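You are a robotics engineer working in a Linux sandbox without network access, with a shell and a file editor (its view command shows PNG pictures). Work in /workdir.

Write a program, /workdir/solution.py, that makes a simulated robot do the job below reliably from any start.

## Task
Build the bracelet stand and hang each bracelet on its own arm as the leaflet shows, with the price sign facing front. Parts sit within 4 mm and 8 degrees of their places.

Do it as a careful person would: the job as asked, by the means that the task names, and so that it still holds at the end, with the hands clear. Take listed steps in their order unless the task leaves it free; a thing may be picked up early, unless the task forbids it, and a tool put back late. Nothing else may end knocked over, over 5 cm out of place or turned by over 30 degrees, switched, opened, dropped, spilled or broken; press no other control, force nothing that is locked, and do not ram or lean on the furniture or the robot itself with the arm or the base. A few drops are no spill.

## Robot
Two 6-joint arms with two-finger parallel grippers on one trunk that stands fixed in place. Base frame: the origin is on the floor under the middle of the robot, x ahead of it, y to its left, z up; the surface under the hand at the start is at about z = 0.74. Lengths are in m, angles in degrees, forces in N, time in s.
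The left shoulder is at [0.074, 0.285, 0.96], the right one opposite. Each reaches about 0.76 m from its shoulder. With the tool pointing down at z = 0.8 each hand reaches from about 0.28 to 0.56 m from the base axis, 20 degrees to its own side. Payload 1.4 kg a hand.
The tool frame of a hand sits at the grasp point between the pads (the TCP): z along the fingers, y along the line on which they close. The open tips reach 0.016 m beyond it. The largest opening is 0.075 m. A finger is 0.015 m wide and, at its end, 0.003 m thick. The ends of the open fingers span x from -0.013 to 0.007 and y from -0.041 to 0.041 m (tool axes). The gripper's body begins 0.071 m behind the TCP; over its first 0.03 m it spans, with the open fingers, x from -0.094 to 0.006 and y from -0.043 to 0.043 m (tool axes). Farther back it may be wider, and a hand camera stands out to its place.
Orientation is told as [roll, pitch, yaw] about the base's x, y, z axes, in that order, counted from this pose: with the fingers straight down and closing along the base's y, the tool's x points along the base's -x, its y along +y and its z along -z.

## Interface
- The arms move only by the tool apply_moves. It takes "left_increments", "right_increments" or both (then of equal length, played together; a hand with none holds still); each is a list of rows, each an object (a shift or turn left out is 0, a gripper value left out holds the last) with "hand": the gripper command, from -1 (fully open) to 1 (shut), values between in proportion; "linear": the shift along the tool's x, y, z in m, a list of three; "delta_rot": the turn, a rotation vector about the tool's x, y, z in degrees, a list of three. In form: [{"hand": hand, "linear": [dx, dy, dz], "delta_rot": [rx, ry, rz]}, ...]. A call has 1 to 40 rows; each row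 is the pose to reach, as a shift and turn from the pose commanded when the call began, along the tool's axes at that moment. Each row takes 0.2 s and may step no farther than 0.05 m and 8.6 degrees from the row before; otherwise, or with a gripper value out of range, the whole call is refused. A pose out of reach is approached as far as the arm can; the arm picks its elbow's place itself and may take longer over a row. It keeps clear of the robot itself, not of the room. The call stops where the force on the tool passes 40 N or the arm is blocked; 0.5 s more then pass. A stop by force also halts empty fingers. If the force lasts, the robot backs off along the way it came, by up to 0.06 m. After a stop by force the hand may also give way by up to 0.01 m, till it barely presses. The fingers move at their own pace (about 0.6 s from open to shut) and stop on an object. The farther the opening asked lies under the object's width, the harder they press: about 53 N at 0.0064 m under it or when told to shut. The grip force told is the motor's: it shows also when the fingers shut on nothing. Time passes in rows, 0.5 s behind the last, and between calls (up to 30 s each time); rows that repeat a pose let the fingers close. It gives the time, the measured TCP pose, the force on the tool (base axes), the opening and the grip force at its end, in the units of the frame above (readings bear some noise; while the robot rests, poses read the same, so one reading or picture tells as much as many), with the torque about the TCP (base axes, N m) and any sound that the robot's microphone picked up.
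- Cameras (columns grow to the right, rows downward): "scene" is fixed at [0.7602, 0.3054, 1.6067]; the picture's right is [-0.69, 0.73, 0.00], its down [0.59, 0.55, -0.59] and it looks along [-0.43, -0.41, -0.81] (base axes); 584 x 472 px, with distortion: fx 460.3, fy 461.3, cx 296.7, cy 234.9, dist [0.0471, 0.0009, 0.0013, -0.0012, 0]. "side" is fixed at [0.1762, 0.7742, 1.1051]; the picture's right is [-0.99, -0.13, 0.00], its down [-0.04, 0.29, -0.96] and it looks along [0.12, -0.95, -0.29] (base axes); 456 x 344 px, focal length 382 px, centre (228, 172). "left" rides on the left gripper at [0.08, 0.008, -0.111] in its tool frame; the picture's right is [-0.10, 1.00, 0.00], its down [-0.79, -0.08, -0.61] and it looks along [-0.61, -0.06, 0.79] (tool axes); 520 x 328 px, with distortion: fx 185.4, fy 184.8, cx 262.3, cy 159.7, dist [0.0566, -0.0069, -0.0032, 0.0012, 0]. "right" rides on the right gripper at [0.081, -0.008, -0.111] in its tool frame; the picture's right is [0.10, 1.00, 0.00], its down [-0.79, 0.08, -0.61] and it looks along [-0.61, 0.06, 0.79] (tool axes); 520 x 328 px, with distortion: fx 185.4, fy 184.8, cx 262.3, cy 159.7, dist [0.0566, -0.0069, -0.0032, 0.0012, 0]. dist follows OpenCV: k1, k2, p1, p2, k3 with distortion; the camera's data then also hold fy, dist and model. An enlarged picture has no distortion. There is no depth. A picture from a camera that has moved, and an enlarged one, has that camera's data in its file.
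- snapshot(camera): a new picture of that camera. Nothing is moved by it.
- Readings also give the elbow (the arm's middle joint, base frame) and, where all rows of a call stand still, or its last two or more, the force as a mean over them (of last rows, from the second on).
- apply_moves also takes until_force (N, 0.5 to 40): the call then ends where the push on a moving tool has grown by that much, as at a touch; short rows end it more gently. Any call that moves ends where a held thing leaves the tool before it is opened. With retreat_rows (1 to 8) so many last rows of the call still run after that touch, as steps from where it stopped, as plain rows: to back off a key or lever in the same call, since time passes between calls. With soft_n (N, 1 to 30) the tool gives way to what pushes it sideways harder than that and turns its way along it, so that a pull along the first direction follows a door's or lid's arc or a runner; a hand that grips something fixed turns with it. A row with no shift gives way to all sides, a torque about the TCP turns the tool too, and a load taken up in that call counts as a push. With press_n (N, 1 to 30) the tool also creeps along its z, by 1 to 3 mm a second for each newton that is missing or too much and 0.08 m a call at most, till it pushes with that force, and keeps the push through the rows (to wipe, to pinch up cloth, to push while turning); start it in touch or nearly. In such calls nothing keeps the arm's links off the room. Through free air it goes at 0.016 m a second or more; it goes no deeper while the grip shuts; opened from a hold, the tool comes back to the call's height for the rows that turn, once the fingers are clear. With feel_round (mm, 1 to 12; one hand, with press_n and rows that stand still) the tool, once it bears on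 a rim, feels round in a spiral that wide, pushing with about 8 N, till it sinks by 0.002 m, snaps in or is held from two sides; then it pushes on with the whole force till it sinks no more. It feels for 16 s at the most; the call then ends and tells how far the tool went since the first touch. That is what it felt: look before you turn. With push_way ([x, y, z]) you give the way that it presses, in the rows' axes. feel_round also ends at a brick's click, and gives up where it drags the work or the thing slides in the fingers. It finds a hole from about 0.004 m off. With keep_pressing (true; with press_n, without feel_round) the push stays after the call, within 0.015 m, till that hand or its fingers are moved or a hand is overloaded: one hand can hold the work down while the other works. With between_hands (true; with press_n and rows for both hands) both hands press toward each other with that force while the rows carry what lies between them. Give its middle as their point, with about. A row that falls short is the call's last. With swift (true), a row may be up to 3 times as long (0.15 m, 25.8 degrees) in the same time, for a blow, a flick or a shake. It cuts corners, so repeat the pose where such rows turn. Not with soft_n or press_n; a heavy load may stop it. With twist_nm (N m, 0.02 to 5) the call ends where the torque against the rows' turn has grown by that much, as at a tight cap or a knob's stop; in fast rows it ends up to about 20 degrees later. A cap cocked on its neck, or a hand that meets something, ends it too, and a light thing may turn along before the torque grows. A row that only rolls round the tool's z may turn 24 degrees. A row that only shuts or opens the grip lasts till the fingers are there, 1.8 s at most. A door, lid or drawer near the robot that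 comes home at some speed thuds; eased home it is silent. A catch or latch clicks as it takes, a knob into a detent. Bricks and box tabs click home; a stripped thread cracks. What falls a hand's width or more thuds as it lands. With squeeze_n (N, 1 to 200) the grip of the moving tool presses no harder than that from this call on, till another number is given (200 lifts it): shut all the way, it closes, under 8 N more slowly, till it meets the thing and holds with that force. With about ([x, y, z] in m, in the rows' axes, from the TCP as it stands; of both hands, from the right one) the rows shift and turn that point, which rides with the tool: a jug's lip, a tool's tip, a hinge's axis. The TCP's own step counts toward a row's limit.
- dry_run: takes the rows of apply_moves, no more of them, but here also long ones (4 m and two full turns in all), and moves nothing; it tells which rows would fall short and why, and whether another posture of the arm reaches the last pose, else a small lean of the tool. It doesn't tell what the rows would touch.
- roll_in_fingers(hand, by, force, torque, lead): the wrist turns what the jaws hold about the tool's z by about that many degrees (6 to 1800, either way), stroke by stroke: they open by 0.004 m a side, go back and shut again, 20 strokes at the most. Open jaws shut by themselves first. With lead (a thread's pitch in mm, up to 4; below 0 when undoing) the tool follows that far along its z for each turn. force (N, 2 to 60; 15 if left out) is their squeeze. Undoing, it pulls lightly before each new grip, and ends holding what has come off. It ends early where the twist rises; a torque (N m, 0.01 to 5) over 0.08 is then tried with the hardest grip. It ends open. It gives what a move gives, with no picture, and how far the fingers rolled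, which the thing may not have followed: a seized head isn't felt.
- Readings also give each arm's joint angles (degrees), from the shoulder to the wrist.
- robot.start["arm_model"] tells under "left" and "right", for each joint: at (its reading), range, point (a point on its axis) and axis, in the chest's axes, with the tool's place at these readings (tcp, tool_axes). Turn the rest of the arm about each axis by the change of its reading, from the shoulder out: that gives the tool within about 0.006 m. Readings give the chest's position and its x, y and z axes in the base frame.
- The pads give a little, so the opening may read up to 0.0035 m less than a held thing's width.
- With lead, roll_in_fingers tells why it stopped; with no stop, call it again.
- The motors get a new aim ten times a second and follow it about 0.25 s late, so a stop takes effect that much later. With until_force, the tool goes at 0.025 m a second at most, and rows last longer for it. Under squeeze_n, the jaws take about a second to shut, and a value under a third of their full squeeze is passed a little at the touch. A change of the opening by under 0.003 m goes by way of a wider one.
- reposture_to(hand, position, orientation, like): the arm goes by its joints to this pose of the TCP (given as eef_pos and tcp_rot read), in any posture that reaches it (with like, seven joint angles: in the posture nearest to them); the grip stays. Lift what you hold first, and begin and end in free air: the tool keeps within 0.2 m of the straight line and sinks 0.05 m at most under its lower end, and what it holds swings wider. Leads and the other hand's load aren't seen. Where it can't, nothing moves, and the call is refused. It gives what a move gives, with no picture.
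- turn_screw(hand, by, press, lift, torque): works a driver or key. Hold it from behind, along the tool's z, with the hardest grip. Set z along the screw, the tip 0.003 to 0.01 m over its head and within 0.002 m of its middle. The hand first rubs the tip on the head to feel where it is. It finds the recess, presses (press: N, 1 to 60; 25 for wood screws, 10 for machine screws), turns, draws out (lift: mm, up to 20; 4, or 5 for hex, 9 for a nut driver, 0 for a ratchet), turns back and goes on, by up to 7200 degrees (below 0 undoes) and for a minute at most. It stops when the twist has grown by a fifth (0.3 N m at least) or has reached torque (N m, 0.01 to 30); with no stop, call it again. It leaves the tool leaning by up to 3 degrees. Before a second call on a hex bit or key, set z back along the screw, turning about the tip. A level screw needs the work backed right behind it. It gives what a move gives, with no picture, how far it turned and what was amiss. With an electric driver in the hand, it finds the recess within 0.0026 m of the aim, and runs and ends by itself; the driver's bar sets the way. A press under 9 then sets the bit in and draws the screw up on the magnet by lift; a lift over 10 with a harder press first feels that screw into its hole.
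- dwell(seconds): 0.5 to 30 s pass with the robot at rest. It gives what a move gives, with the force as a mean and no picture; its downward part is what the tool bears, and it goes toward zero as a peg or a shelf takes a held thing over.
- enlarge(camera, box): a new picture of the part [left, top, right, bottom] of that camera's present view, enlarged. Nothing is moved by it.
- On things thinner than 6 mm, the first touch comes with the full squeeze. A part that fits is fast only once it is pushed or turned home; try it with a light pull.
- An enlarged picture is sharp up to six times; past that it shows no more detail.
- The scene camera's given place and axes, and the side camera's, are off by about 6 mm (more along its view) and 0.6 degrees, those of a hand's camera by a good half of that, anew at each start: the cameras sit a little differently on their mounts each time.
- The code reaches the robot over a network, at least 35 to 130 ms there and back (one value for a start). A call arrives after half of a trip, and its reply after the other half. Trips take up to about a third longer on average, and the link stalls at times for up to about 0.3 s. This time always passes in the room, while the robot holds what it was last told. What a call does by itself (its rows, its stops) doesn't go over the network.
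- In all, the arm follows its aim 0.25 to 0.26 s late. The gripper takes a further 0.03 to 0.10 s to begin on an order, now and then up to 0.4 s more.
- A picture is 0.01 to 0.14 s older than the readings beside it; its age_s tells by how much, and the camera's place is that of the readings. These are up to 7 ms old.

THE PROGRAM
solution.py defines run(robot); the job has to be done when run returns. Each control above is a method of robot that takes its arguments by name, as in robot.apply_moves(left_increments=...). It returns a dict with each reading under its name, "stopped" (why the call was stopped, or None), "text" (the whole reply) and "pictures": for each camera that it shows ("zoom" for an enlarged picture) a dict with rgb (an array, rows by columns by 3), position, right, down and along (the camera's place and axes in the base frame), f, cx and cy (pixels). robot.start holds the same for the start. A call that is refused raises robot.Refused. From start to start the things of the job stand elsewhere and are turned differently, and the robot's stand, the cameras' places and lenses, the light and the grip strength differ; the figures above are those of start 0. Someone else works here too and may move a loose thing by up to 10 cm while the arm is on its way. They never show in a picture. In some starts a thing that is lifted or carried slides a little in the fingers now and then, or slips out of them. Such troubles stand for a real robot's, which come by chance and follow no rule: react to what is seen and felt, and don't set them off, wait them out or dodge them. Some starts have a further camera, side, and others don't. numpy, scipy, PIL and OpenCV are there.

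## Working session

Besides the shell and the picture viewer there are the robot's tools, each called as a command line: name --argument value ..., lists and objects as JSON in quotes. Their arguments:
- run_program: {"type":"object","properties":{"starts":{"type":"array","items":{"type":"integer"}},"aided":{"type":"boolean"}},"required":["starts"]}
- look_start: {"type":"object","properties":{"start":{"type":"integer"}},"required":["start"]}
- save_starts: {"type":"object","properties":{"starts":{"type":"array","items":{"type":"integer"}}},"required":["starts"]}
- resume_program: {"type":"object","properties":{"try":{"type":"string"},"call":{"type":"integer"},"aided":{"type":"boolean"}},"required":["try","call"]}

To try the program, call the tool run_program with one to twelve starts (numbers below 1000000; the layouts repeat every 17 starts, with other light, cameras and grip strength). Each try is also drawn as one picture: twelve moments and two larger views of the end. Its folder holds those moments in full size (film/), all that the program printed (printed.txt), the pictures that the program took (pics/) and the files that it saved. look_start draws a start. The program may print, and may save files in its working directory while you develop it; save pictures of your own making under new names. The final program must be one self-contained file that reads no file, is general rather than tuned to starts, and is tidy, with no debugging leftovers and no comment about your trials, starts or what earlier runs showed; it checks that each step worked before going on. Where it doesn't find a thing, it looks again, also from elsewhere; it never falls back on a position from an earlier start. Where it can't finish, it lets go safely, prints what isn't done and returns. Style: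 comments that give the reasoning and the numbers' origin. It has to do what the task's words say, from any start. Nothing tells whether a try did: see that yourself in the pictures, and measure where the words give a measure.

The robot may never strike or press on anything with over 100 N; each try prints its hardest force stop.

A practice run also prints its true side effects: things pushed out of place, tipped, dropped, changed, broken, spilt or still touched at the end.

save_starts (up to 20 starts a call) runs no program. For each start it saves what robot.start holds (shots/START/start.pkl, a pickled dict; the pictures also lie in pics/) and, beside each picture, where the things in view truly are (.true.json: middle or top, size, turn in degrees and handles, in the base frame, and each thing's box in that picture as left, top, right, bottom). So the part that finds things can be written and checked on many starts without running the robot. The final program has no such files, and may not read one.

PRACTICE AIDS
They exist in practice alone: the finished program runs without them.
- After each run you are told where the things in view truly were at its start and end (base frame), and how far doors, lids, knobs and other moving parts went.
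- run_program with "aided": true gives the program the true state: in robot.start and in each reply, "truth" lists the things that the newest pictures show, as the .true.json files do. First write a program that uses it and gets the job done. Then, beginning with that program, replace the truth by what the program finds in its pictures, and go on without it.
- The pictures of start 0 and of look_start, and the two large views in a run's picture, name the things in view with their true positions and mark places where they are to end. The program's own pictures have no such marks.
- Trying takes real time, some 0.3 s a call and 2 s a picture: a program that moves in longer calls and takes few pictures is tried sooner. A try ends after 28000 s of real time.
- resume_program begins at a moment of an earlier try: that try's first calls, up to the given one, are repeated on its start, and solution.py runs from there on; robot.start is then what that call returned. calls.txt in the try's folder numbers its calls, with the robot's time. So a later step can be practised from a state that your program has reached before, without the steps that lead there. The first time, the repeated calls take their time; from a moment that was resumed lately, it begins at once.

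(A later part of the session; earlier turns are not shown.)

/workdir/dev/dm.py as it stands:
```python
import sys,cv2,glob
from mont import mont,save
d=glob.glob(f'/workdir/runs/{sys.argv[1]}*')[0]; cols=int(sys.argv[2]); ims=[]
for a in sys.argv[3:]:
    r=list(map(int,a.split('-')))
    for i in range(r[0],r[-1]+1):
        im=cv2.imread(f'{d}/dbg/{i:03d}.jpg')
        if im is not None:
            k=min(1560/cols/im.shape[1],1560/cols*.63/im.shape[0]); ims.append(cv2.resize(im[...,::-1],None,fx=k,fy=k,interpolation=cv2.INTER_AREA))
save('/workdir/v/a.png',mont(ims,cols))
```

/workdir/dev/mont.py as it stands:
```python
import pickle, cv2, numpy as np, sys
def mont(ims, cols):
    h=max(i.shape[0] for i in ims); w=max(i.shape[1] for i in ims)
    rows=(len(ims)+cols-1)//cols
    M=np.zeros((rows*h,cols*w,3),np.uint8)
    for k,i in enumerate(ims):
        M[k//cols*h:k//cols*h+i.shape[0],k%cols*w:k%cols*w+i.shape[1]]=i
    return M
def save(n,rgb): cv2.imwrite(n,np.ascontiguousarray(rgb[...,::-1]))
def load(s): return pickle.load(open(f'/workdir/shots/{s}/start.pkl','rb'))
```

run_program --starts '[167,184,164,181,166,171,155,159,170,168,169,165]' --aided true

```text
start 167: the program ran to its end; ended at 1217 s after 517 calls; force stops 0; side effects: none; picture: runs/042_start167/film.png
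truly, at the start (base frame, m): stand base middle [0.428, 0.013, 0.753], turned -91.0 degrees; short post middle [0.289, -0.167, 0.785], turned 82.0 degrees; linen bracelet bar middle [0.479, 0.239, 0.756], turned -76.0 degrees; medium post middle [0.699, -0.146, 0.818], turned -91.0 degrees; linen bracelet bar middle [0.587, 0.237, 0.756], turned 105.0 degrees; tall post middle [0.697, -0.286, 0.846], turned -91.0 degrees; linen bracelet bar middle [0.521, 0.391, 0.756], turned -170.0 degrees; red stone bracelet middle [0.379, -0.33, 0.786], turned -106.0 degrees; orange stone bracelet middle [0.356, 0.222, 0.786], turned -111.0 degrees; green stone bracelet middle [0.375, 0.273, 0.786], turned -111.0 degrees; black stone bracelet middle [0.41, -0.225, 0.786], turned -106.0 degrees; blue stone bracelet middle [0.394, -0.278, 0.786], turned -106.0 degrees; pink stone bracelet middle [0.335, 0.168, 0.786], turned -111.0 degrees; bracelet price sign middle [0.63, -0.175, 0.779], turned -91.0 degrees; ring cone middle [0.464, -0.152, 0.776], turned -134.0 degrees; bracelet holder middle [0.355, 0.221, 0.754], turned -111.0 degrees
truly, at the end (base frame, m): stand base middle [0.428, 0.013, 0.753], turned -91.0 degrees; short post middle [0.383, 0.014, 0.793], turned 179.0 degrees; linen bracelet bar middle [0.383, 0.014, 0.836], turned -91.0 degrees; medium post middle [0.458, 0.012, 0.82], turned -91.0 degrees; linen bracelet bar middle [0.533, 0.01, 0.946], turned 88.0 degrees; tall post middle [0.533, 0.01, 0.848], turned -92.0 degrees; linen bracelet bar middle [0.458, 0.012, 0.891], turned 89.0 degrees; red stone bracelet middle [0.384, 0.066, 0.824], turned -90.0 degrees; orange stone bracelet middle [0.382, -0.038, 0.824], turned -91.0 degrees; green stone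 bracelet middle [0.46, 0.065, 0.879], turned -91.0 degrees; black stone bracelet middle [0.457, -0.04, 0.879], turned -91.0 degrees; blue stone bracelet middle [0.535, 0.062, 0.934], turned -91.0 degrees; pink stone bracelet middle [0.532, -0.043, 0.934], turned -92.0 degrees; bracelet price sign middle [0.321, 0.06, 0.781], turned -92.0 degrees; ring cone middle [0.319, -0.04, 0.79], turned -90.0 degrees; bracelet holder middle [0.394, -0.279, 0.754], turned -106.0 degrees
truth: pin 2/-1 blu 2/0 bla 1/0 gre 2/0 ora 1/0 red 1/1
tall:38 medium:31 short:37 bar:29 bar:33 bar:41 cone:35 sign:33 pink:27 blue:27 black:24 green:26 orange:28 red:33 | calls 516 cpu 88 real 1454

start 184: the program ran to its end; ended at 1550 s after 668 calls; force stops 0; side effects: none; picture: runs/042_start184/film.png
truly, at the start (base frame, m): stand base middle [0.428, 0.013, 0.753], turned -91.0 degrees; short post middle [0.289, -0.167, 0.785], turned 82.0 degrees; linen bracelet bar middle [0.479, 0.239, 0.756], turned -76.0 degrees; medium post middle [0.699, -0.146, 0.818], turned -91.0 degrees; linen bracelet bar middle [0.587, 0.237, 0.756], turned 105.0 degrees; tall post middle [0.697, -0.286, 0.846], turned -91.0 degrees; linen bracelet bar middle [0.521, 0.391, 0.756], turned -170.0 degrees; red stone bracelet middle [0.379, -0.33, 0.786], turned -106.0 degrees; orange stone bracelet middle [0.356, 0.222, 0.786], turned -111.0 degrees; green stone bracelet middle [0.375, 0.273, 0.786], turned -111.0 degrees; black stone bracelet middle [0.41, -0.225, 0.786], turned -106.0 degrees; blue stone bracelet middle [0.394, -0.278, 0.786], turned -106.0 degrees; pink stone bracelet middle [0.335, 0.168, 0.786], turned -111.0 degrees; bracelet price sign middle [0.63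, -0.175, 0.779], turned -91.0 degrees; ring cone middle [0.464, -0.152, 0.776], turned -134.0 degrees; bracelet holder middle [0.355, 0.221, 0.754], turned -111.0 degrees
truly, at the end (base frame, m): stand base middle [0.428, 0.013, 0.753], turned -91.0 degrees; short post middle [0.383, 0.014, 0.793], turned 179.0 degrees; linen bracelet bar middle [0.383, 0.014, 0.836], turned -91.0 degrees; medium post middle [0.458, 0.012, 0.82], turned -92.0 degrees; linen bracelet bar middle [0.533, 0.01, 0.946], turned 89.0 degrees; tall post middle [0.533, 0.01, 0.848], turned -91.0 degrees; linen bracelet bar middle [0.458, 0.012, 0.891], turned 88.0 degrees; red stone bracelet middle [0.384, 0.067, 0.824], turned -92.0 degrees; orange stone bracelet middle [0.382, -0.037, 0.824], turned -90.0 degrees; green stone bracelet middle [0.46, 0.064, 0.879], turned -91.0 degrees; black stone bracelet middle [0.456, -0.04, 0.879], turned -92.0 degrees; blue stone bracelet middle [0.534, 0.062, 0.934], turned -91.0 degrees; pink stone bracelet middle [0.532, -0.041, 0.934], turned -91.0 degrees; bracelet price sign middle [0.321, 0.06, 0.781], turned -92.0 degrees; ring cone middle [0.319, -0.04, 0.79], turned -82.0 degrees; bracelet holder middle [0.394, -0.278, 0.754], turned -106.0 degrees
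truth: pin 1/0 blu 2/0 bla 1/-1 gre 2/0 ora 1/1 red 2/-1
tall:47 medium:61 short:47 [c202 p62 left arm: stopped in row 17 (left hand): the held thing left the tool; the commanded pose is now the measured one] bar:57 bar:37 bar:49 cone:43 sign:37 pink:27 blue:27 black:25 green:33 orange:34 red:29 | calls 667 cpu 117 real 1841

start 164: the program ran to its end; ended at 1672 s after 696 calls; force stops 0; side effects: none; picture: runs/042_start164/film.png
truly, at the start (base frame, m): stand base middle [0.467, -0.113, 0.753], turned 82.0 degrees; short post middle [0.477, -0.4, 0.785], turned -10.0 degrees; linen bracelet bar middle [0.339, 0.211, 0.756], turned -89.0 degrees; medium post middle [0.613, -0.311, 0.818], turned -73.0 degrees; linen bracelet bar middle [0.539, 0.147, 0.756], turned -93.0 degrees; tall post middle [0.654, -0.444, 0.846], turned -73.0 degrees; linen bracelet bar middle [0.623, 0.129, 0.756], turned 94.0 degrees; red stone bracelet middle [0.346, -0.413, 0.786], turned -91.0 degrees; orange stone bracelet middle [0.448, 0.187, 0.786], turned -94.0 degrees; green stone bracelet middle [0.452, 0.242, 0.786], turned -94.0 degrees; black stone bracelet middle [0.349, -0.303, 0.786], turned -91.0 degrees; blue stone bracelet middle [0.348, -0.358, 0.786], turned -91.0 degrees; pink stone bracelet middle [0.443, 0.13, 0.786], turned -94.0 degrees; bracelet price sign middle [0.557, -0.359, 0.779], turned -73.0 degrees; ring cone middle [0.443, -0.28, 0.776], turned 98.0 degrees; bracelet holder middle [0.348, -0.359, 0.754], turned -91.0 degrees
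truly, at the end (base frame, m): stand base middle [0.467, -0.113, 0.753], turned 82.0 degrees; short post middle [0.511, -0.119, 0.793], turned -8.0 degrees; linen bracelet bar middle [0.363, -0.098, 0.946], turned -98.0 degrees; medium post middle [0.437, -0.109, 0.82], turned -97.0 degrees; linen bracelet bar middle [0.437, -0.109, 0.891], turned -97.0 degrees; tall post middle [0.363, -0.098, 0.848], turned -8.0 degrees; linen bracelet bar middle [0.511, -0.119, 0.836], turned 82.0 degrees; red stone bracelet middle [0.504, -0.17, 0.824], turned -100.0 degrees; orange stone bracelet middle [0.518, -0.068, 0.824], turned -95.0 degrees; green stone bracelet middle [0.431, -0.159, 0.879], turned -96.0 degrees; black stone bracelet middle [0.443, -0.057, 0.879], turned -97.0 degrees; blue stone bracelet middle [0.355, -0.148, 0.934], turned -98.0 degrees; pink stone bracelet middle [0.37, -0.047, 0.934], turned -98.0 degrees; bracelet price sign middle [0.567, -0.172, 0.781], turned 82.0 degrees; ring cone middle [0.582, -0.074, 0.79], turned 123.0 degrees; bracelet holder middle [0.348, -0.359, 0.754], turned -91.0 degrees
truth: pin 1/0 blu 3/0 bla 3/1 gre 1/2 ora 2/3 red 2/-2
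short:27 medium:27 tall:48 bar:31 bar:30 bar:57 cone:36 sign:140 pink:25 blue:26 orange:26 red:25 black:26 green:42 orange:18 | calls 695 cpu 230 real 2056

start 181: the program ran to its end; ended at 1989 s after 735 calls; force stops 0; side effects: none; picture: runs/042_start181/film.png
truly, at the start (base frame, m): stand base middle [0.467, -0.113, 0.753], turned 82.0 degrees; short post middle [0.477, -0.4, 0.785], turned -10.0 degrees; linen bracelet bar middle [0.339, 0.211, 0.756], turned -89.0 degrees; medium post middle [0.613, -0.311, 0.818], turned -73.0 degrees; linen bracelet bar middle [0.539, 0.147, 0.756], turned -93.0 degrees; tall post middle [0.654, -0.444, 0.846], turned -73.0 degrees; linen bracelet bar middle [0.623, 0.129, 0.756], turned 94.0 degrees; red stone bracelet middle [0.346, -0.413, 0.786], turned -91.0 degrees; orange stone bracelet middle [0.448, 0.187, 0.786], turned -94.0 degrees; green stone bracelet middle [0.452, 0.242, 0.786], turned -94.0 degrees; black stone bracelet middle [0.349, -0.303, 0.786], turned -91.0 degrees; blue stone bracelet middle [0.348, -0.358, 0.786], turned -91.0 degrees; pink stone bracelet middle [0.443, 0.13, 0.786], turned -94.0 degrees; bracelet price sign middle [0.557, -0.359, 0.779], turned -73.0 degrees; ring cone middle [0.443, -0.28, 0.776], turned 98.0 degrees; bracelet holder middle [0.348, -0.359, 0.754], turned -91.0 degrees
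truly, at the end (base frame, m): stand base middle [0.467, -0.113, 0.753], turned 82.0 degrees; short post middle [0.511, -0.119, 0.793], turned -9.0 degrees; linen bracelet bar middle [0.362, -0.098, 0.946], turned -99.0 degrees; medium post middle [0.437, -0.109, 0.82], turned -98.0 degrees; linen bracelet bar middle [0.437, -0.109, 0.891], turned -98.0 degrees; tall post middle [0.363, -0.098, 0.848], turned -8.0 degrees; linen bracelet bar middle [0.511, -0.119, 0.836], turned 80.0 degrees; red stone bracelet middle [0.503, -0.169, 0.824], turned -99.0 degrees; orange stone bracelet middle [0.52, -0.069, 0.824], turned 80.0 degrees; green stone bracelet middle [0.43, -0.161, 0.879], turned -98.0 degrees; black stone bracelet middle [0.444, -0.057, 0.879], turned -100.0 degrees; blue stone bracelet middle [0.355, -0.148, 0.934], turned -98.0 degrees; pink stone bracelet middle [0.37, -0.046, 0.934], turned -98.0 degrees; bracelet price sign middle [0.568, -0.173, 0.781], turned 82.0 degrees; ring cone middle [0.582, -0.073, 0.79], turned 111.0 degrees; bracelet holder middle [0.348, -0.359, 0.754], turned -91.0 degrees
truth: pin 2/0 blu 3/0 bla 2/-2 gre 1/0 ora 1/-2 red 3/-1
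short:30 medium:37 tall:50 bar:32 bar:48 bar:33 cone:79 sign:77 pink:33 blue:26 orange:36 red:31 black:34 green:45 orange:23 | calls 734 cpu 222 real 2259

start 166: the program ran to its end; ended at 2379 s after 921 calls; force stops 0; side effects: none; picture: runs/042_start166/film.png
truly, at the start (base frame, m): stand base middle [0.327, -0.083, 0.753], turned 88.0 degrees; short post middle [0.357, -0.27, 0.785], turned -35.0 degrees; linen bracelet bar middle [0.521, -0.009, 0.756], turned -91.0 degrees; medium post middle [0.517, -0.264, 0.818], turned -99.0 degrees; linen bracelet bar middle [0.422, 0.247, 0.756], turned 77.0 degrees; tall post middle [0.495, -0.403, 0.846], turned -99.0 degrees; linen bracelet bar middle [0.517, 0.2, 0.756], turned -103.0 degrees; red stone bracelet middle [0.284, -0.378, 0.786], turned -84.0 degrees; orange stone bracelet middle [0.295, 0.202, 0.786], turned -93.0 degrees; green stone bracelet middle [0.298, 0.257, 0.786], turned -93.0 degrees; black stone bracelet middle [0.272, -0.269, 0.786], turned -84.0 degrees; blue stone bracelet middle [0.278, -0.324, 0.786], turned -84.0 degrees; pink stone bracelet middle [0.293, 0.144, 0.786], turned -93.0 degrees; bracelet price sign middle [0.445, -0.283, 0.779], turned -99.0 degrees; ring cone middle [0.193, -0.32, 0.776], turned 113.0 degrees; bracelet holder middle [0.295, 0.2, 0.754], turned -93.0 degrees
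truly, at the end (base frame, m): stand base middle [0.327, -0.083, 0.753], turned 88.0 degrees; short post middle [0.372, -0.085, 0.793], turned -2.0 degrees; linen bracelet bar middle [0.372, -0.085, 0.836], turned -92.0 degrees; medium post middle [0.297, -0.082, 0.82], turned -2.0 degrees; linen bracelet bar middle [0.223, -0.079, 0.946], turned -92.0 degrees; tall post middle [0.223, -0.079, 0.848], turned -2.0 degrees; linen bracelet bar middle [0.297, -0.082, 0.891], turned 88.0 degrees; red stone bracelet middle [0.37, -0.137, 0.824], turned -93.0 degrees; orange stone bracelet middle [0.374, -0.032, 0.824], turned -92.0 degrees; green stone bracelet middle [0.296, -0.133, 0.879], turned -92.0 degrees; black stone bracelet middle [0.299, -0.03, 0.879], turned -92.0 degrees; blue stone bracelet middle [0.221, -0.13, 0.934], turned -87.0 degrees; pink stone bracelet middle [0.225, -0.028, 0.934], turned -92.0 degrees; bracelet price sign middle [0.434, -0.132, 0.781], turned 87.0 degrees; ring cone middle [0.437, -0.033, 0.79], turned 21.0 degrees; bracelet holder middle [0.278, -0.325, 0.754], turned -84.0 degrees
truth: pin 1/0 blu 1/5 bla 1/0 gre 1/0 ora 1/0 red 1/-1
short:28 medium:39 [c259 p69 the tall post does not enter its joint] tall:56 bar:39 bar:36 bar:47 cone:47 sign:97 pink:26 blue:31 orange:26 red:25 black:29 green:41 blue:24 orange:18 | calls 920 cpu 251 real 2609

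start 171: the program ran to its end; ended at 1606 s after 621 calls; force stops 0; side effects: none; picture: runs/042_start171/film.png
truly, at the start (base frame, m): stand base middle [0.476, 0.041, 0.753], turned 87.0 degrees; short post middle [0.292, -0.088, 0.785], turned 7.0 degrees; linen bracelet bar middle [0.465, 0.258, 0.756], turned -93.0 degrees; medium post middle [0.602, -0.174, 0.818], turned -75.0 degrees; linen bracelet bar middle [0.527, 0.256, 0.756], turned 93.0 degrees; tall post middle [0.638, -0.31, 0.846], turned -75.0 degrees; linen bracelet bar middle [0.606, 0.28, 0.756], turned -75.0 degrees; red stone bracelet middle [0.439, -0.23, 0.786], turned -78.0 degrees; orange stone bracelet middle [0.372, 0.323, 0.786], turned -77.0 degrees; green stone bracelet middle [0.359, 0.377, 0.786], turned -77.0 degrees; black stone bracelet middle [0.417, -0.122, 0.786], turned -78.0 degrees; blue stone bracelet middle [0.428, -0.176, 0.786], turned -78.0 degrees; pink stone bracelet middle [0.385, 0.267, 0.786], turned -77.0 degrees; bracelet price sign middle [0.544, -0.221, 0.779], turned -75.0 degrees; ring cone middle [0.28, -0.269, 0.776], turned 105.0 degrees; bracelet holder middle [0.372, 0.322, 0.754], turned -77.0 degrees
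truly, at the end (base frame, m): stand base middle [0.476, 0.041, 0.753], turned 87.0 degrees; short post middle [0.521, 0.038, 0.793], turned 86.0 degrees; linen bracelet bar middle [0.371, 0.047, 0.946], turned -94.0 degrees; medium post middle [0.446, 0.043, 0.82], turned -3.0 degrees; linen bracelet bar middle [0.446, 0.043, 0.891], turned 87.0 degrees; tall post middle [0.371, 0.047, 0.848], turned -4.0 degrees; linen bracelet bar middle [0.521, 0.038, 0.836], turned -96.0 degrees; red stone bracelet middle [0.516, -0.013, 0.824], turned -92.0 degrees; orange stone bracelet middle [0.526, 0.092, 0.824], turned -96.0 degrees; green stone bracelet middle [0.442, -0.01, 0.879], turned 89.0 degrees; black stone bracelet middle [0.449, 0.094, 0.879], turned -94.0 degrees; blue stone bracelet middle [0.367, -0.004, 0.934], turned -93.0 degrees; pink stone bracelet middle [0.374, 0.098, 0.934], turned -94.0 degrees; bracelet price sign middle [0.581, -0.011, 0.781], turned 87.0 degrees; ring cone middle [0.587, 0.089, 0.79], turned 145.0 degrees; bracelet holder middle [0.372, 0.322, 0.754], turned -78.0 degrees
truth: pin 1/-1 blu 3/0 bla 1/-1 gre 2/2 ora 2/-3 red 3/1
short:31 medium:39 tall:43 [c163 p42 left arm: stopped in row 19 (left hand): the held thing left the tool; the commanded pose is now the measured one] bar:57 bar:27 bar:29 cone:36 sign:71 pink:27 blue:29 orange:26 red:26 black:28 green:31 | calls 620 cpu 173 real 1951

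start 155: the program ran to its end; ended at 1422 s after 575 calls; force stops 0; side effects: none; picture: runs/042_start155/film.png
truly, at the start (base frame, m): stand base middle [0.311, -0.024, 0.753], turned -90.0 degrees; short post middle [0.347, -0.238, 0.785], turned -173.0 degrees; linen bracelet bar middle [0.398, 0.225, 0.756], turned -86.0 degrees; medium post middle [0.522, -0.231, 0.818], turned -93.0 degrees; linen bracelet bar middle [0.539, 0.028, 0.756], turned 93.0 degrees; tall post middle [0.514, -0.371, 0.846], turned -93.0 degrees; linen bracelet bar middle [0.471, 0.207, 0.756], turned 96.0 degrees; red stone bracelet middle [0.236, -0.369, 0.786], turned -78.0 degrees; orange stone bracelet middle [0.246, 0.222, 0.786], turned -89.0 degrees; green stone bracelet middle [0.245, 0.277, 0.786], turned -89.0 degrees; black stone bracelet middle [0.212, -0.262, 0.786], turned -78.0 degrees; blue stone bracelet middle [0.224, -0.315, 0.786], turned -78.0 degrees; pink stone bracelet middle [0.247, 0.165, 0.786], turned -89.0 degrees; bracelet price sign middle [0.452, -0.257, 0.779], turned -93.0 degrees; ring cone middle [0.596, -0.202, 0.776], turned 135.0 degrees; bracelet holder middle [0.224, -0.317, 0.754], turned -78.0 degrees
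truly, at the end (base frame, m): stand base middle [0.311, -0.024, 0.753], turned -90.0 degrees; short post middle [0.266, -0.024, 0.793], turned -90.0 degrees; linen bracelet bar middle [0.266, -0.024, 0.836], turned -90.0 degrees; medium post middle [0.341, -0.024, 0.82], turned -90.0 degrees; linen bracelet bar middle [0.416, -0.025, 0.946], turned 89.0 degrees; tall post middle [0.416, -0.025, 0.848], turned -91.0 degrees; linen bracelet bar middle [0.341, -0.024, 0.891], turned 90.0 degrees; red stone bracelet middle [0.267, 0.028, 0.824], turned -90.0 degrees; orange stone bracelet middle [0.266, -0.075, 0.824], turned -90.0 degrees; green stone bracelet middle [0.342, 0.027, 0.879], turned -90.0 degrees; black stone bracelet middle [0.341, -0.075, 0.879], turned -90.0 degrees; blue stone bracelet middle [0.417, 0.028, 0.934], turned -90.0 degrees; pink stone bracelet middle [0.416, -0.076, 0.934], turned -91.0 degrees; bracelet price sign middle [0.203, 0.021, 0.781], turned -90.0 degrees; ring cone middle [0.203, -0.079, 0.79], turned -161.0 degrees; bracelet holder middle [0.224, -0.317, 0.754], turned -78.0 degrees
truth: pin 1/-1 blu 2/0 bla 1/0 gre 2/0 ora 1/0 red 2/0
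tall:39 medium:32 short:32 bar:34 bar:31 bar:31 cone:33 sign:59 pink:33 blue:35 black:33 green:32 orange:32 red:34 | calls 574 cpu 107 real 1770

start 159: the program ran to its end; ended at 1372 s after 622 calls; force stops 0; side effects: none; picture: runs/042_start159/film.png
truly, at the start (base frame, m): stand base middle [0.317, -0.002, 0.753], turned -89.0 degrees; short post middle [0.324, -0.321, 0.785], turned -62.0 degrees; linen bracelet bar middle [0.56, 0.147, 0.756], turned 92.0 degrees; medium post middle [0.628, -0.18, 0.818], turned -112.0 degrees; linen bracelet bar middle [0.353, 0.204, 0.756], turned -82.0 degrees; tall post middle [0.574, -0.309, 0.846], turned -112.0 degrees; linen bracelet bar middle [0.503, 0.147, 0.756], turned -91.0 degrees; red stone bracelet middle [0.216, -0.279, 0.786], turned -101.0 degrees; orange stone bracelet middle [0.24, 0.239, 0.786], turned -90.0 degrees; green stone bracelet middle [0.24, 0.294, 0.786], turned -90.0 degrees; black stone bracelet middle [0.237, -0.171, 0.786], turned -101.0 degrees; blue stone bracelet middle [0.226, -0.225, 0.786], turned -101.0 degrees; pink stone bracelet middle [0.241, 0.181, 0.786], turned -90.0 degrees; bracelet price sign middle [0.553, -0.181, 0.779], turned -112.0 degrees; ring cone middle [0.551, -0.098, 0.776], turned -109.0 degrees; bracelet holder middle [0.24, 0.238, 0.754], turned -90.0 degrees
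truly, at the end (base frame, m): stand base middle [0.317, -0.002, 0.753], turned -89.0 degrees; short post middle [0.272, -0.002, 0.793], turned 91.0 degrees; linen bracelet bar middle [0.422, 0.0, 0.946], turned 90.0 degrees; medium post middle [0.347, -0.001, 0.82], turned 0.0 degrees; linen bracelet bar middle [0.272, -0.002, 0.836], turned -89.0 degrees; tall post middle [0.422, 0.0, 0.848], turned -90.0 degrees; linen bracelet bar middle [0.347, -0.001, 0.891], turned -90.0 degrees; red stone bracelet middle [0.271, 0.05, 0.824], turned -89.0 degrees; orange stone bracelet middle [0.272, -0.054, 0.824], turned -89.0 degrees; green stone bracelet middle [0.346, 0.051, 0.879], turned -90.0 degrees; black stone bracelet middle [0.347, -0.053, 0.879], turned -90.0 degrees; blue stone bracelet middle [0.421, 0.053, 0.934], turned -89.0 degrees; pink stone bracelet middle [0.422, -0.053, 0.934], turned -91.0 degrees; bracelet price sign middle [0.208, 0.042, 0.781], turned -89.0 degrees; ring cone middle [0.21, -0.058, 0.79], turned -19.0 degrees; bracelet holder middle [0.24, 0.238, 0.754], turned -90.0 degrees
truth: pin 1/-2 blu 2/0 bla 0/-1 gre 1/-1 ora 1/0 red 1/0
tall:32 medium:36 short:32 bar:25 bar:26 bar:25 cone:45 sign:124 pink:35 blue:31 black:35 green:28 orange:39 red:33 | calls 621 cpu 116 real 1700

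start 170: the program ran to its end; ended at 1625 s after 690 calls; force stops 0; side effects: none; picture: runs/042_start170/film.png
truly, at the start (base frame, m): stand base middle [0.278, -0.158, 0.753], turned -104.0 degrees; short post middle [0.593, -0.492, 0.785], turned 150.0 degrees; linen bracelet bar middle [0.361, 0.088, 0.756], turned -60.0 degrees; medium post middle [0.394, -0.343, 0.818], turned -91.0 degrees; linen bracelet bar middle [0.381, 0.259, 0.756], turned -1.0 degrees; tall post middle [0.39, -0.483, 0.846], turned -91.0 degrees; linen bracelet bar middle [0.498, -0.082, 0.756], turned 93.0 degrees; red stone bracelet middle [0.231, -0.444, 0.786], turned -91.0 degrees; orange stone bracelet middle [0.228, 0.093, 0.786], turned -77.0 degrees; green stone bracelet middle [0.215, 0.146, 0.786], turned -77.0 degrees; black stone bracelet middle [0.232, -0.334, 0.786], turned -91.0 degrees; blue stone bracelet middle [0.232, -0.389, 0.786], turned -91.0 degrees; pink stone bracelet middle [0.241, 0.037, 0.786], turned -77.0 degrees; bracelet price sign middle [0.325, -0.372, 0.779], turned -91.0 degrees; ring cone middle [0.336, -0.548, 0.776], turned 177.0 degrees; bracelet holder middle [0.228, 0.091, 0.754], turned -77.0 degrees
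truly, at the end (base frame, m): stand base middle [0.315, -0.155, 0.753], turned -105.0 degrees; short post middle [0.271, -0.143, 0.793], turned -105.0 degrees; linen bracelet bar middle [0.271, -0.143, 0.836], turned -105.0 degrees; medium post middle [0.344, -0.162, 0.82], turned -105.0 degrees; linen bracelet bar middle [0.344, -0.162, 0.891], turned -105.0 degrees; tall post middle [0.416, -0.181, 0.848], turned -104.0 degrees; linen bracelet bar middle [0.416, -0.181, 0.946], turned 76.0 degrees; red stone bracelet middle [0.284, -0.093, 0.824], turned -104.0 degrees; orange stone bracelet middle [0.258, -0.193, 0.824], turned -105.0 degrees; green stone bracelet middle [0.357, -0.112, 0.879], turned -105.0 degrees; black stone bracelet middle [0.331, -0.213, 0.879], turned -105.0 degrees; blue stone bracelet middle [0.429, -0.131, 0.934], turned -104.0 degrees; pink stone bracelet middle [0.403, -0.231, 0.934], turned -104.0 degrees; bracelet price sign middle [0.221, -0.084, 0.781], turned -105.0 degrees; ring cone middle [0.196, -0.18, 0.79], turned -97.0 degrees; bracelet holder middle [0.238, -0.39, 0.754], turned -97.0 degrees
truth: pin 2/1 blu 1/1 bla 1/0 gre 1/0 ora 1/0 red 0/1
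tall:33 medium:43 short:53 bar:53 bar:44 bar:39 cone:52 sign:94 pink:26 blue:25 black:30 green:39 orange:32 red:28 | calls 689 cpu 143 real 1908

start 168: the program ran to its end; ended at 1292 s after 551 calls; force stops 0; side effects: none; picture: runs/042_start168/film.png
truly, at the start (base frame, m): stand base middle [0.333, 0.029, 0.753], turned -87.0 degrees; short post middle [0.295, -0.398, 0.785], turned 15.0 degrees; linen bracelet bar middle [0.381, 0.245, 0.756], turned -70.0 degrees; medium post middle [0.468, -0.158, 0.818], turned -84.0 degrees; linen bracelet bar middle [0.545, 0.038, 0.756], turned 93.0 degrees; tall post middle [0.483, -0.297, 0.846], turned -84.0 degrees; linen bracelet bar middle [0.287, 0.379, 0.756], turned -170.0 degrees; red stone bracelet middle [0.257, -0.273, 0.786], turned -116.0 degrees; orange stone bracelet middle [0.275, 0.236, 0.786], turned -90.0 degrees; green stone bracelet middle [0.275, 0.291, 0.786], turned -90.0 degrees; black stone bracelet middle [0.305, -0.174, 0.786], turned -116.0 degrees; blue stone bracelet middle [0.281, -0.224, 0.786], turned -116.0 degrees; pink stone bracelet middle [0.275, 0.179, 0.786], turned -90.0 degrees; bracelet price sign middle [0.403, -0.195, 0.779], turned -84.0 degrees; ring cone middle [0.559, -0.321, 0.776], turned 145.0 degrees; bracelet holder middle [0.275, 0.235, 0.754], turned -90.0 degrees
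truly, at the end (base frame, m): stand base middle [0.333, 0.029, 0.753], turned -87.0 degrees; short post middle [0.288, 0.026, 0.793], turned -177.0 degrees; linen bracelet bar middle [0.363, 0.031, 0.891], turned -87.0 degrees; medium post middle [0.363, 0.031, 0.82], turned -87.0 degrees; linen bracelet bar middle [0.438, 0.035, 0.946], turned 94.0 degrees; tall post middle [0.438, 0.035, 0.848], turned -87.0 degrees; linen bracelet bar middle [0.288, 0.026, 0.836], turned 93.0 degrees; red stone bracelet middle [0.285, 0.078, 0.824], turned -87.0 degrees; orange stone bracelet middle [0.291, -0.024, 0.824], turned -87.0 degrees; green stone bracelet middle [0.36, 0.082, 0.879], turned -86.0 degrees; black stone bracelet middle [0.366, -0.021, 0.879], turned -87.0 degrees; blue stone bracelet middle [0.434, 0.087, 0.934], turned -86.0 degrees; pink stone bracelet middle [0.441, -0.019, 0.934], turned -86.0 degrees; bracelet price sign middle [0.222, 0.068, 0.781], turned -87.0 degrees; ring cone middle [0.228, -0.032, 0.79], turned -133.0 degrees; bracelet holder middle [0.275, 0.235, 0.754], turned -90.0 degrees
truth: pin 2/1 blu 1/1 bla 1/0 gre 1/1 ora 2/0 red 1/0
tall:41 medium:38 short:36 bar:44 bar:35 bar:29 cone:38 sign:45 pink:27 blue:28 black:25 green:27 orange:26 red:34 | calls 550 cpu 114 real 1537

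start 169: the program ran to its end; ended at 1527 s after 628 calls; force stops 0; side effects: none; picture: runs/042_start169/film.png
truly, at the start (base frame, m): stand base middle [0.533, -0.117, 0.753], turned -94.0 degrees; short post middle [0.34, -0.203, 0.785], turned -34.0 degrees; linen bracelet bar middle [0.5, 0.184, 0.756], turned -90.0 degrees; medium post middle [0.623, -0.303, 0.818], turned -70.0 degrees; linen bracelet bar middle [0.569, 0.15, 0.756], turned -84.0 degrees; tall post middle [0.671, -0.435, 0.846], turned -70.0 degrees; linen bracelet bar middle [0.641, 0.103, 0.756], turned -89.0 degrees; red stone bracelet middle [0.451, -0.386, 0.786], turned -74.0 degrees; orange stone bracelet middle [0.384, 0.116, 0.786], turned -108.0 degrees; green stone bracelet middle [0.401, 0.168, 0.786], turned -108.0 degrees; black stone bracelet middle [0.42, -0.281, 0.786], turned -74.0 degrees; blue stone bracelet middle [0.436, -0.334, 0.786], turned -74.0 degrees; pink stone bracelet middle [0.367, 0.061, 0.786], turned -108.0 degrees; bracelet price sign middle [0.569, -0.355, 0.779], turned -70.0 degrees; ring cone middle [0.336, -0.435, 0.776], turned 98.0 degrees; bracelet holder middle [0.436, -0.335, 0.754], turned -74.0 degrees
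truly, at the end (base frame, m): stand base middle [0.533, -0.117, 0.753], turned -94.0 degrees; short post middle [0.488, -0.114, 0.793], turned -4.0 degrees; linen bracelet bar middle [0.488, -0.114, 0.836], turned -94.0 degrees; medium post middle [0.562, -0.119, 0.82], turned -93.0 degrees; linen bracelet bar middle [0.562, -0.119, 0.891], turned -93.0 degrees; tall post middle [0.637, -0.124, 0.848], turned -94.0 degrees; linen bracelet bar middle [0.637, -0.124, 0.946], turned -94.0 degrees; red stone bracelet middle [0.491, -0.063, 0.824], turned -93.0 degrees; orange stone bracelet middle [0.484, -0.166, 0.824], turned -94.0 degrees; green stone bracelet middle [0.566, -0.067, 0.879], turned -93.0 degrees; black stone bracelet middle [0.56, -0.169, 0.879], turned -94.0 degrees; blue stone bracelet middle [0.641, -0.071, 0.934], turned -94.0 degrees; pink stone bracelet middle [0.634, -0.177, 0.934], turned 86.0 degrees; bracelet price sign middle [0.427, -0.065, 0.781], turned -94.0 degrees; ring cone middle [0.421, -0.164, 0.79], turned 50.0 degrees; bracelet holder middle [0.436, -0.335, 0.754], turned -74.0 degrees
truth: pin 1/0 blu 2/0 bla 3/0 gre 0/1 ora 1/0 red 1/1
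tall:84 medium:45 short:38 bar:50 bar:43 bar:30 cone:29 sign:61 pink:29 blue:25 black:25 green:32 orange:33 red:30 | calls 627 cpu 112 real 1831

start 165: the program ran to its end; ended at 1158 s after 525 calls; force stops 0; side effects: none; picture: runs/042_start165/film.png
truly, at the start (base frame, m): stand base middle [0.418, -0.097, 0.753], turned -86.0 degrees; short post middle [0.75, -0.299, 0.785], turned 102.0 degrees; linen bracelet bar middle [0.488, 0.134, 0.756], turned -101.0 degrees; medium post middle [0.543, -0.28, 0.818], turned -81.0 degrees; linen bracelet bar middle [0.449, 0.31, 0.756], turned -175.0 degrees; tall post middle [0.565, -0.419, 0.846], turned -81.0 degrees; linen bracelet bar middle [0.603, 0.119, 0.756], turned -93.0 degrees; red stone bracelet middle [0.313, -0.401, 0.786], turned -91.0 degrees; orange stone bracelet middle [0.334, 0.145, 0.786], turned -105.0 degrees; green stone bracelet middle [0.348, 0.198, 0.786], turned -105.0 degrees; black stone bracelet middle [0.315, -0.291, 0.786], turned -91.0 degrees; blue stone bracelet middle [0.314, -0.346, 0.786], turned -91.0 degrees; pink stone bracelet middle [0.318, 0.089, 0.786], turned -105.0 degrees; bracelet price sign middle [0.48, -0.321, 0.779], turned -81.0 degrees; ring cone middle [0.484, -0.525, 0.776], turned -177.0 degrees; bracelet holder middle [0.333, 0.144, 0.754], turned -105.0 degrees
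truly, at the end (base frame, m): stand base middle [0.418, -0.097, 0.753], turned -86.0 degrees; short post middle [0.373, -0.1, 0.793], turned -176.0 degrees; linen bracelet bar middle [0.447, -0.095, 0.891], turned -86.0 degrees; medium post middle [0.447, -0.095, 0.82], turned -86.0 degrees; linen bracelet bar middle [0.373, -0.1, 0.836], turned 94.0 degrees; tall post middle [0.522, -0.09, 0.848], turned -86.0 degrees; linen bracelet bar middle [0.522, -0.09, 0.946], turned -86.0 degrees; red stone bracelet middle [0.369, -0.048, 0.824], turned -87.0 degrees; orange stone bracelet middle [0.376, -0.151, 0.824], turned 94.0 degrees; green stone bracelet middle [0.444, -0.043, 0.879], turned -86.0 degrees; black stone bracelet middle [0.451, -0.144, 0.879], turned -86.0 degrees; blue stone bracelet middle [0.519, -0.039, 0.934], turned -85.0 degrees; pink stone bracelet middle [0.526, -0.143, 0.934], turned -86.0 degrees; bracelet price sign middle [0.307, -0.06, 0.781], turned -86.0 degrees; ring cone middle [0.314, -0.16, 0.79], turned -48.0 degrees; bracelet holder middle [0.314, -0.347, 0.754], turned -91.0 degrees
truth: pin 2/0 blu 1/1 bla 3/0 gre 1/0 ora 1/0 red 1/-1
tall:27 medium:28 short:39 bar:44 bar:32 bar:33 cone:34 sign:46 pink:27 blue:29 black:26 green:25 orange:28 red:32 | calls 524 cpu 87 real 1457
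```

```bash
cd /workdir; for r in 164 159 166 170; do echo "== $r"; awk '/^pick.*sign/,/^DONE sign/' runs/042_start$r/log.txt | grep "sign [TFN]\|offset\|DONE\|lowered\|pushed\|wiggled\|doubt\|go_and\|^plug\|^take" | sed -e 's/; base.*//; s/^ *p[0-9]* c[0-9]* //; s/sign True//; s/ +[0-9].*//; s/moved //; s/  */ /g; s/f[0-9]* //; s/right/R/; s/left/L/;s/scene/S/; s/go_and_see.*/GO/; s/wiggled/w/; s/[01]\.[0-9]*\/[01]\.[0-9]*\/[0-9]* //' | tr '\n' '|' | cut -c1-2600; echo; done
```

```text
== 164
R 2.4/0.3|R 0.7/0.6|R 0.9/0.2|R 1.6/1.2|plug c302 t689 cpu40 R cost 1.4 at [18. -0.8 47.2] sign|R 0.8/0.9|R base True 0.1/0.0; 0.97/0.88/63 moved 0.3/0.1|R 0.9/0.1|S 4.0/0.1|R 0.2/0.1|GO|L 0.4/0.2|GO|L 0.6/0.1| doubt 0.66| offset [ 0.2 -6.8 29. ]|R 0.5/0.1|L 0.1/0.1|S 0.3/0.1|GO|L 0.5/0.2|GO|L 0.9/0.2| doubt 0.50| offset [ 0.5 -5.5 27. ]| lowered [-0.5 -0.7 9.8]| w [-0.5 -0.6 10.4]| w [-0.6 -0.2 10.4]| w [-0.3 0. 9.8]| w [-0.1 -0.4 10.4]| w [-0.2 -0.1 10.2]| w [-0.2 -0.3 10.5]| w [-0.2 -0.3 10.5]|R 0.9/0.8|R 1.7/1.1|L 1.9/0.3|S 1.1/0.3|GO|L 0.7/0.2|GO|L 0.6/0.1| doubt 0.67| offset [-1.4 1. 20.3]|R 0.3/0.1|L 0.5/0.0|S 0.2/0.1|GO|L 0.7/0.1|GO|L 0.9/0.1| doubt 0.52| offset [ 1.5 -3.2 21.5]| lowered [-0.3 -0.6 10. ]| w [-1. 0.5 10.1]| w [-0.6 -0.4 10.3]| w [-0.6 -0.5 10.3]| w [-0.6 -0.4 10.2]| w [-0.7 -0. 10. ]| w [-0.9 0.6 10.1]| w [-0.4 0.7 10. ]|R 1.2/1.0|R 1.5/1.3|L 1.4/0.3|S 0.5/0.1|GO|L 0.5/0.2|GO|L 0.6/0.1| doubt 0.61| offset [-0.5 0.4 21.9]|R 0.1/0.1|L 0.5/0.0|S 0.2/0.0|GO|L 0.4/0.1|GO|L 0.6/0.1| doubt 0.51| offset [ 0.2 -4.9 20.8]| lowered [-0.2 0.3 6.6]| w [-0.8 0.5 5.1]| pushed 0 [1. 0.8 0.6]|R 0.1/0.2|L 0.7/0.2|S 0.6/0.0|GO|L 0.6/0.1|GO|L 0.4/0.1| doubt 0.69| offset [0.6 0.6 0.6]|GO|L 0.3/0.2|DONE sign 140 [-0. 0.1 -0.1 -0.1 0.2 -0. ]|

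== 159
R 2.7/0.3|R 2.3/0.3|R 0.7/0.1|R 0.1/0.3|plug c269 t591 cpu43 R cost 4.1 at [21.9 0. 40.5] sign|R 0.6/0.4|R base True 0.2/0.0; 0.92/0.87/59 moved 0.1/0.1|R 0.2/0.1|S 2.9/0.1| doubt 0.40| offset [-3.4 1.9 25.8]|R 0.3/0.2|S 0.7/0.2| doubt 0.31| offset [-5.8 4. 22.2]| lowered [-0.3 0.1 9.8]| w [-0.1 -0. 9.8]| w [-0.2 -0.3 9.9]| w [-0.3 -0.2 10.1]| w [-0.3 -0.2 10.1]| w [0.2 0.3 9.8]| w [0.4 0.4 9.7]| w [0.5 0.5 9.7]|R 1.0/0.3|R 0.5/0.8|S 0.7/0.7| doubt 0.40| offset [ 0.2 -1.8 20.4]|R 0.1/0.1|S 0.3/0.1| doubt 0.31| offset [-5.8 2.1 21.6]| lowered [0.7 0.1 9.2]| w [ 0.7 -0.1 9.2]| w [0.7 0. 9.2]| w [0.8 0.2 8.9]| w [0.1 0.3 8.9]| w [-0.2 0.3 9.1]| w [-1.2 -0. 9.3]| w [-1. 0. 9.3]|R 1.5/1.1|R 0.4/0.2|S 0.2/0.6| doubt 0.39| offset [ 0.2 0.8 23.5]|R 0.3/0.1|S 0.1/0.1| doubt 0.31| offset [-6.7 2.9 23.5]| lowered [ 0.2 0.1 10. ]| w [ 0.4 0.8 10.1]| w [0.4 0.6 8.8]| w [0.6 0.4 7.7]| w [0.9 0.1 5.9]| pushed 0 [-0.5 0.7 0. ]|R 0.3/0.1|GO|L 0.9/0.2|GO|L 0.5/0.1| doubt 0.72| offset [-0.5 0.6 0. ]|S 1.1/0.3|DONE sign 124 [-0.3 0.2 -0.3 -0.1 -0.3 -0.1]|

== 166
R 2.6/0.4|R 0.5/0.3|R 0.2/0.1|R 3.1/2.1|plug c494 t1274 cpu54 R cost 0.2 at [19.1 -0.1 46.6] sign|R 4.3/0.1|R base True 0.2/0.1; 1.00/1.00/57 moved 0.8/0.2|R 0.5/0.1|S 5.3/2.6|R 0.6/0.1|GO|L 0.4/0.3|GO|L 0.7/0.1| doubt 0.51| offset [ 0.2 -4.9 28.4]|R 0.2/0.1|L 2.5/0.2|S 0.1/0.2|GO|L 0.9/0.1|GO|L 1.0/0.1| doubt 0.43| offset [ 2.9 -6.8 24.8]| lowered [-0.3 -0.3 9.9]| w [-0.3 -0.2 9.9]| w [-0.1 -0.4 10.1]| w [-0.3 -0. 9.3]| w [-0.2 0. 9.4]| w [-0.6 0. 9.4]| w [-0.6 -0.2 9.4]| w [-0.4 0.2 9.4]|R 2.1/1.1|R 1.1/0.5|L 2.1/0.4|S 1.3/1.1|GO|L 1.3/0.2|GO|L 2.0/0.4| doubt 0.48| offset [ 0.7 0.7 21.7]|R 0.3/0.0|L 0.7/0.1|S 0.5/0.1|GO|L 0.8/0.1|GO|L 0.4/0.1| doubt 0.34| offset [ 1.5 -4.8 20.6]| lowered [-0.8 1.3 6. ]| pushed 0 [ 0.7 0.3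 -0. ]|R 0.4/0.1|L 0.4/0.1|S 0.3/0.2|GO|L 0.7/0.1|GO|L 0.8/0.1| doubt 0.59| offset [ 0.1 0.8 -0.3]|GO|L 0.7/0.3|DONE sign 97 [-0. 0.1 0.2 0. 0.1 -0.1]|

== 170
R 3.9/0.4|R 2.0/0.7|R 3.2/1.1|R 0.9/1.0|plug c383 t942 cpu62 R cost 0.4 at [15.7 -0.5 45.2] sign|R 1.4/0.5|R base True 0.2/0.0; 0.82/0.65/57 moved 0.1/0.0|R 1.9/0.7|S 3.7/0.7|R 0.1/0.1|GO|L 1.2/0.2|GO|L 1.1/0.2| doubt 0.68| offset [-8.3 2. 25.6]|R 0.1/0.1|L 0.8/0.1|S 0.6/0.1|GO|L 0.8/0.2|GO|L 0.7/0.1| doubt 0.38| offset [-10.6 2.6 23.1]| lowered [-0.4 -0.2 10. ]| w [-1. -0.5 9.7]| w [-1. -0.5 9.7]| w [-1. -0.3 9.7]| w [-1.1 -0.3 9.8]| w [-0.9 0.9 9.7]| w [0.1 0.3 9.5]| w [-0.1 0.6 9.5]|R 0.5/0.3|R 1.1/0.5|L 1.2/0.4|S 0.7/0.2| doubt 0.44| offset [-1.1 -0.9 21.6]|R 0.2/0.0|L 0.4/0.0|S 0.3/0.0| doubt 0.34| offset [-9.3 3.2 22.6]| lowered [0.1 0.2 9.6]| w [0.5 0.1 8.8]| w [0.6 0.2 7.7]| w [-0.4 0.7 6.7]| w [-0.5 0.3 5. ]| pushed 0 [-0.6 -0.2 -0. ]|R 0.1/0.1|L 0.7/0.1| doubt 0.60| offset [-1.1 0.6 -0.6]|L 0.9/0.7|DONE sign 94 [-0.2 0.3 -0.6 -0.2 0.5 0.5]|
```

```bash
cd /workdir; awk '/^pick.*tall/,/^DONE tall/' runs/042_start166/log.txt | grep "offset\|DONE\|lowered\|pushed\|wiggled\|doubt\|go_and\|^plug\|^take\|^pick\|Trying\|TRUTH" | sed -e 's/; base.*//; s/^ *p[0-9]* c[0-9]* //; s/ +[0-9].*//; s/moved //; s/  */ /g; s/f[0-9]* //; s/right/R/; s/left/L/;s/scene/S/; s/go_and_see.*/GO/; s/wiggled/w/' | tr '\n' '|' | cut -c1-3500; echo; grep -h "TRUTH" runs/042_start1{67,84}/log.txt | grep -v "stone" | head; grep -h "^pick.*sign" runs/042_start1{67,84}/log.txt
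```

```text
pick c103 t249 cpu23 R cost 0.0 at [ 68.8 0. 135. ] tall post|plug c116 t282 cpu24 R cost 0.0 at [ 67.2 1. 135.2] tall post|GO| doubt 0.26| offset [10.2 -6.1 38.1]| doubt 0.28| offset [ 7.2 -7.5 31.2]| lowered [ 4.1 -4.1 22.6]| w [ 4.2 -4.3 23.1]| w [ 4.2 -4.2 23.1]| w [ 3.7 -4.2 23.3]| w [ 3.2 -4.4 23.2]| w [ 2.6 -4. 22.9]| w [ 3.4 -3.5 23.2]| w [ 4.1 -2.5 23.2]|GO| doubt 0.27| offset [-0.3 0.2 27.4]| doubt 0.28| offset [ 7.5 -6. 30.1]| lowered [ 2. -3.3 21.3]| w [ 1.3 -4.8 21.6]| w [ 2.1 -4.7 21.7]| w [ 2.3 -3.5 21.8]| w [ 2.3 -2. 21.7]| w [ 2.9 -1.6 21.9]| w [ 3.2 -1.6 21.9]| w [ 2.4 -1.1 21.4]| doubt 0.27| offset [ 1.3 0. 30.4]| doubt 0.30| offset [ 7.9 -5.8 30.8]| lowered [ 3.1 -2.8 21.9]| w [ 3.8 -2. 22. ]| w [ 4.4 -1.9 22.4]| w [ 3.8 -2. 22.5]| w [ 2.9 -3. 22.5]| w [ 3.2 -2.5 22.6]| w [ 2.9 -2.2 22.5]| w [ 3.4 -1. 22.4]| doubt 0.27| offset [ 0.2 0.3 30.4]| doubt 0.30| offset [ 6.7 -7.8 31.2]| lowered [ 2. -3.8 21.7]| w [ 2.5 -3.8 22.1]| w [ 2.3 -3.9 22.2]| w [ 1.6 -4.7 22.2]| w [ 2.5 -3.5 22.2]| w [ 2.2 -3.8 22.1]| w [ 1.5 -3.4 21.9]| w [ 1.8 -3.6 22.1]| doubt 0.28| offset [-5.1 -1. 25.9]| doubt 0.32| offset [ 8.1 -8.3 32.5]| lowered [ 1.9 -2.6 19.5]| w [ 2.3 -2. 20. ]| w [ 2.4 -2. 20. ]| w [ 1.6 -2.1 20. ]| w [-0.1 -2.3 19.9]| w [-0.1 -2.1 20. ]| w [-1. -3.3 20.4]| w [-0.7 -2.6 20.2]| doubt 0.27| offset [ 0.6 -1.4 31.2]| doubt 0.27| offset [ 8.6 -7.2 31.1]| lowered [ 2.8 -0.8 19. ]| w [ 2.9 -0.2 19.5]| w [ 3.5 0.7 19.5]| w [ 2.9 0.2 19.1]| w [ 1.4 0.2 19.2]| w [ 0.7 0.3 19. ]| w [ 0.5 -0.3 19.2]| w [ 0.3 0.3 19.2]|Trying again: the tall post does not enter its joint|plug c259 t703 cpu34 R cost 0.0 at [ 67.9 0.6 134.9] tall post|GO| doubt 0.25| offset [ 7.7 -6.1 31.4]| doubt 0.25| offset [ 6.7 -7. 30.5]| lowered [ 0.8 -1.4 18.5]| w [ 0.2 -1.9 18.9]| w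 [-0.2 -1.7 18.5]| w [-0. -0.7 18.8]| w [ 0.1 -0.4 18.8]| w [ 0.5 1.3 18.7]| w [ 0.3 1.8 18.7]| w [-1.6 0. 15.2]| doubt 0.26| offset [ 1.3 1.3 29. ]| doubt 0.28| offset [ 8.1 -9.1 32.9]| lowered [ 1.2 -1.2 18.5]| w [ 0. 1.1 17.5]| w [-0.7 0.5 15.3]| w [ 0.2 0.2 13.1]| pushed 0 [0.5 0.6 3. ]| pushed 4 [1. 0.7 1.2]| pushed 8 [1. 1. 1.2]|GO| doubt 0.68| offset [0.2 0.8 0.6]|DONE tall post 56 [ 0.1 0.2 0.6 0.2 0.5 -0.1]|

  TRUTH 290 bracelet price sign [-1.  1.  1. -7.]
  TRUTH 290 parts block [-4. -3.  0. -7.]
  TRUTH 154 short post [ 4. -1.  0. -1.]
  TRUTH 427 bracelet price sign [-2.  0.  1. -7.]
  TRUTH 427 parts block [-5. -3.  0. -7.]
pick c281 t668 cpu39 right cost 8.9 at [32.6 -0.  32.8] sign
pick c418 t967 cpu52 right cost 9.3 at [30.  -0.  32.1] sign
```

```bash
cd /workdir; awk '/^plug c116/,/^Trying/' runs/042_start166/log.txt | grep -v "wiggled\|nudge" | cut -c1-150 | head -42; python dev/dm.py 042_start166 3 33-41
```

```text
plug c116 t282 cpu24 right cost 0.0 at [ 67.2   1.  135.2] tall post
  p33 c119 right f195 tall post True 1.00/1.00/127 moved 0.6/0.3 +1/1
  p34 c120 right f191 base True 1.00/1.00/90 moved 0.6/0.2; tall post True 0.98/0.88/118 moved 0.1/0.1 +1/1
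  p35 c122 right f1097 tall post True 0.96/0.95/224 moved 0.9/0.4; base True 0.92/0.83/221 moved 5.8/0.4 +1/1
  p36 c123 scene f3828 tall post True 0.89/0.89/18 moved 1.0/0.2; base True 1.00/0.99/253 moved 0.9/0.1 +1/1
go_and_see c123 t300 cpu25 left tall post base
  p37 c125 left f191  +3/3
  p38 c126 left f860 tall post True 0.99/0.97/752 moved 5.2/1.4; base True 0.99/0.96/116 moved 4.0/0.3 +0/1
  p39 c127 right f1073 tall post True 0.72/0.32/191 moved 1.0/0.5; base True 0.93/0.83/217 moved 1.7/0.3 +0/1
   doubt 0.26
   offset [10.2 -6.1 38.1]
  p40 c132 right f966 tall post True 0.74/0.36/194 moved 0.2/0.1; base True 0.90/0.76/189 moved 0.9/0.1 +0/1
   doubt 0.28
   offset [ 7.2 -7.5 31.2]
   lowered [ 4.1 -4.1 22.6]
  slide c135 miss [4.5 4.4 6.1] 1.3 deg Fz 3 w 23.0 kg 0.72
  slide c136 miss [7.6 7.4 6.1] 1.7 deg Fz 4 w 23.0 kg 0.72
  slide c137 miss [10.7  9.2  6.3] 2.3 deg Fz 3 w 23.0 kg 0.72
  slide c138 miss [10.9  8.7  6.2] 2.2 deg Fz 3 w 23.0 kg 0.72
  slide c139 miss [10.4  8.1  5.9] 2.0 deg Fz 2 w 23.0 kg 0.72
  slide c140 miss [10.   8.9  6.2] 2.2 deg Fz 3 w 23.0 kg 0.72
  slide c141 miss [9.  9.7 6.2] 2.3 deg Fz 2 w 23.0 kg 0.72
  slide c142 miss [-0.4  0.6 -0.9] 0.3 deg Fz -1 w 23.0 kg 0.72
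  p41 c143 right f197 tall post True 0.98/0.88/123 moved 6.4/2.4 +1/1
  p42 c144 right f878 tall post True 0.95/0.88/219 moved 1.0/0.2; base True 0.96/0.87/141 moved 0.8/0.2 +1/1
  p43 c145 left f885 tall post True 0.98/0.94/739 moved 6.9/2.3; base True 0.93/0.84/123 moved 1.3/0.1 +0/1
  p44 c146 right f871 tall post False 0.00/0.00/0 moved 0.2/0.0; base True 0.93/0.85/146 moved 0.5/0.0 +0/1
  p45 c147 scene f3828 tall post True 0.99/0.96/96 moved 8.4/2.4; base True 0.99/0.98/230 moved 0.5/0.1 +1/1
  p46 c148 right f863 tall post True 0.92/0.86/219 moved 2.1/0.3; base True 0.99/0.94/137 moved 1.3/0.2 +1/1
go_and_see c148 t369 cpu27 left tall post base
  p47 c150 left f191  +3/3
  p48 c151 left f1136 tall post True 0.99/0.96/365 moved 8.0/2.9; base True 0.97/0.91/154 moved 1.0/0.1 +0/1
  p49 c152 right f855 tall post True 0.75/0.38/204 moved 2.0/0.3; base True 0.94/0.81/145 moved 0.8/0.1 +0/1
   doubt 0.27
   offset [-0.3  0.2 27.4]
  p50 c157 right f948 tall post True 0.71/0.39/202 moved 0.1/0.2; base True 0.90/0.78/184 moved 0.7/0.1 +0/1
   doubt 0.28
   offset [ 7.5 -6.  30.1]
   lowered [ 2.  -3.3 21.3]
  slide c163 miss [4.6 1.6 4.6] 1.0 deg Fz 2 w 23.0 kg 0.71
  slide c164 miss [7.8 3.5 4.7] 1.4 deg Fz 2 w 23.0 kg 0.71
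  slide c165 miss [9.8 5.5 4.8] 1.7 deg Fz 2 w 23.0 kg 0.71
```

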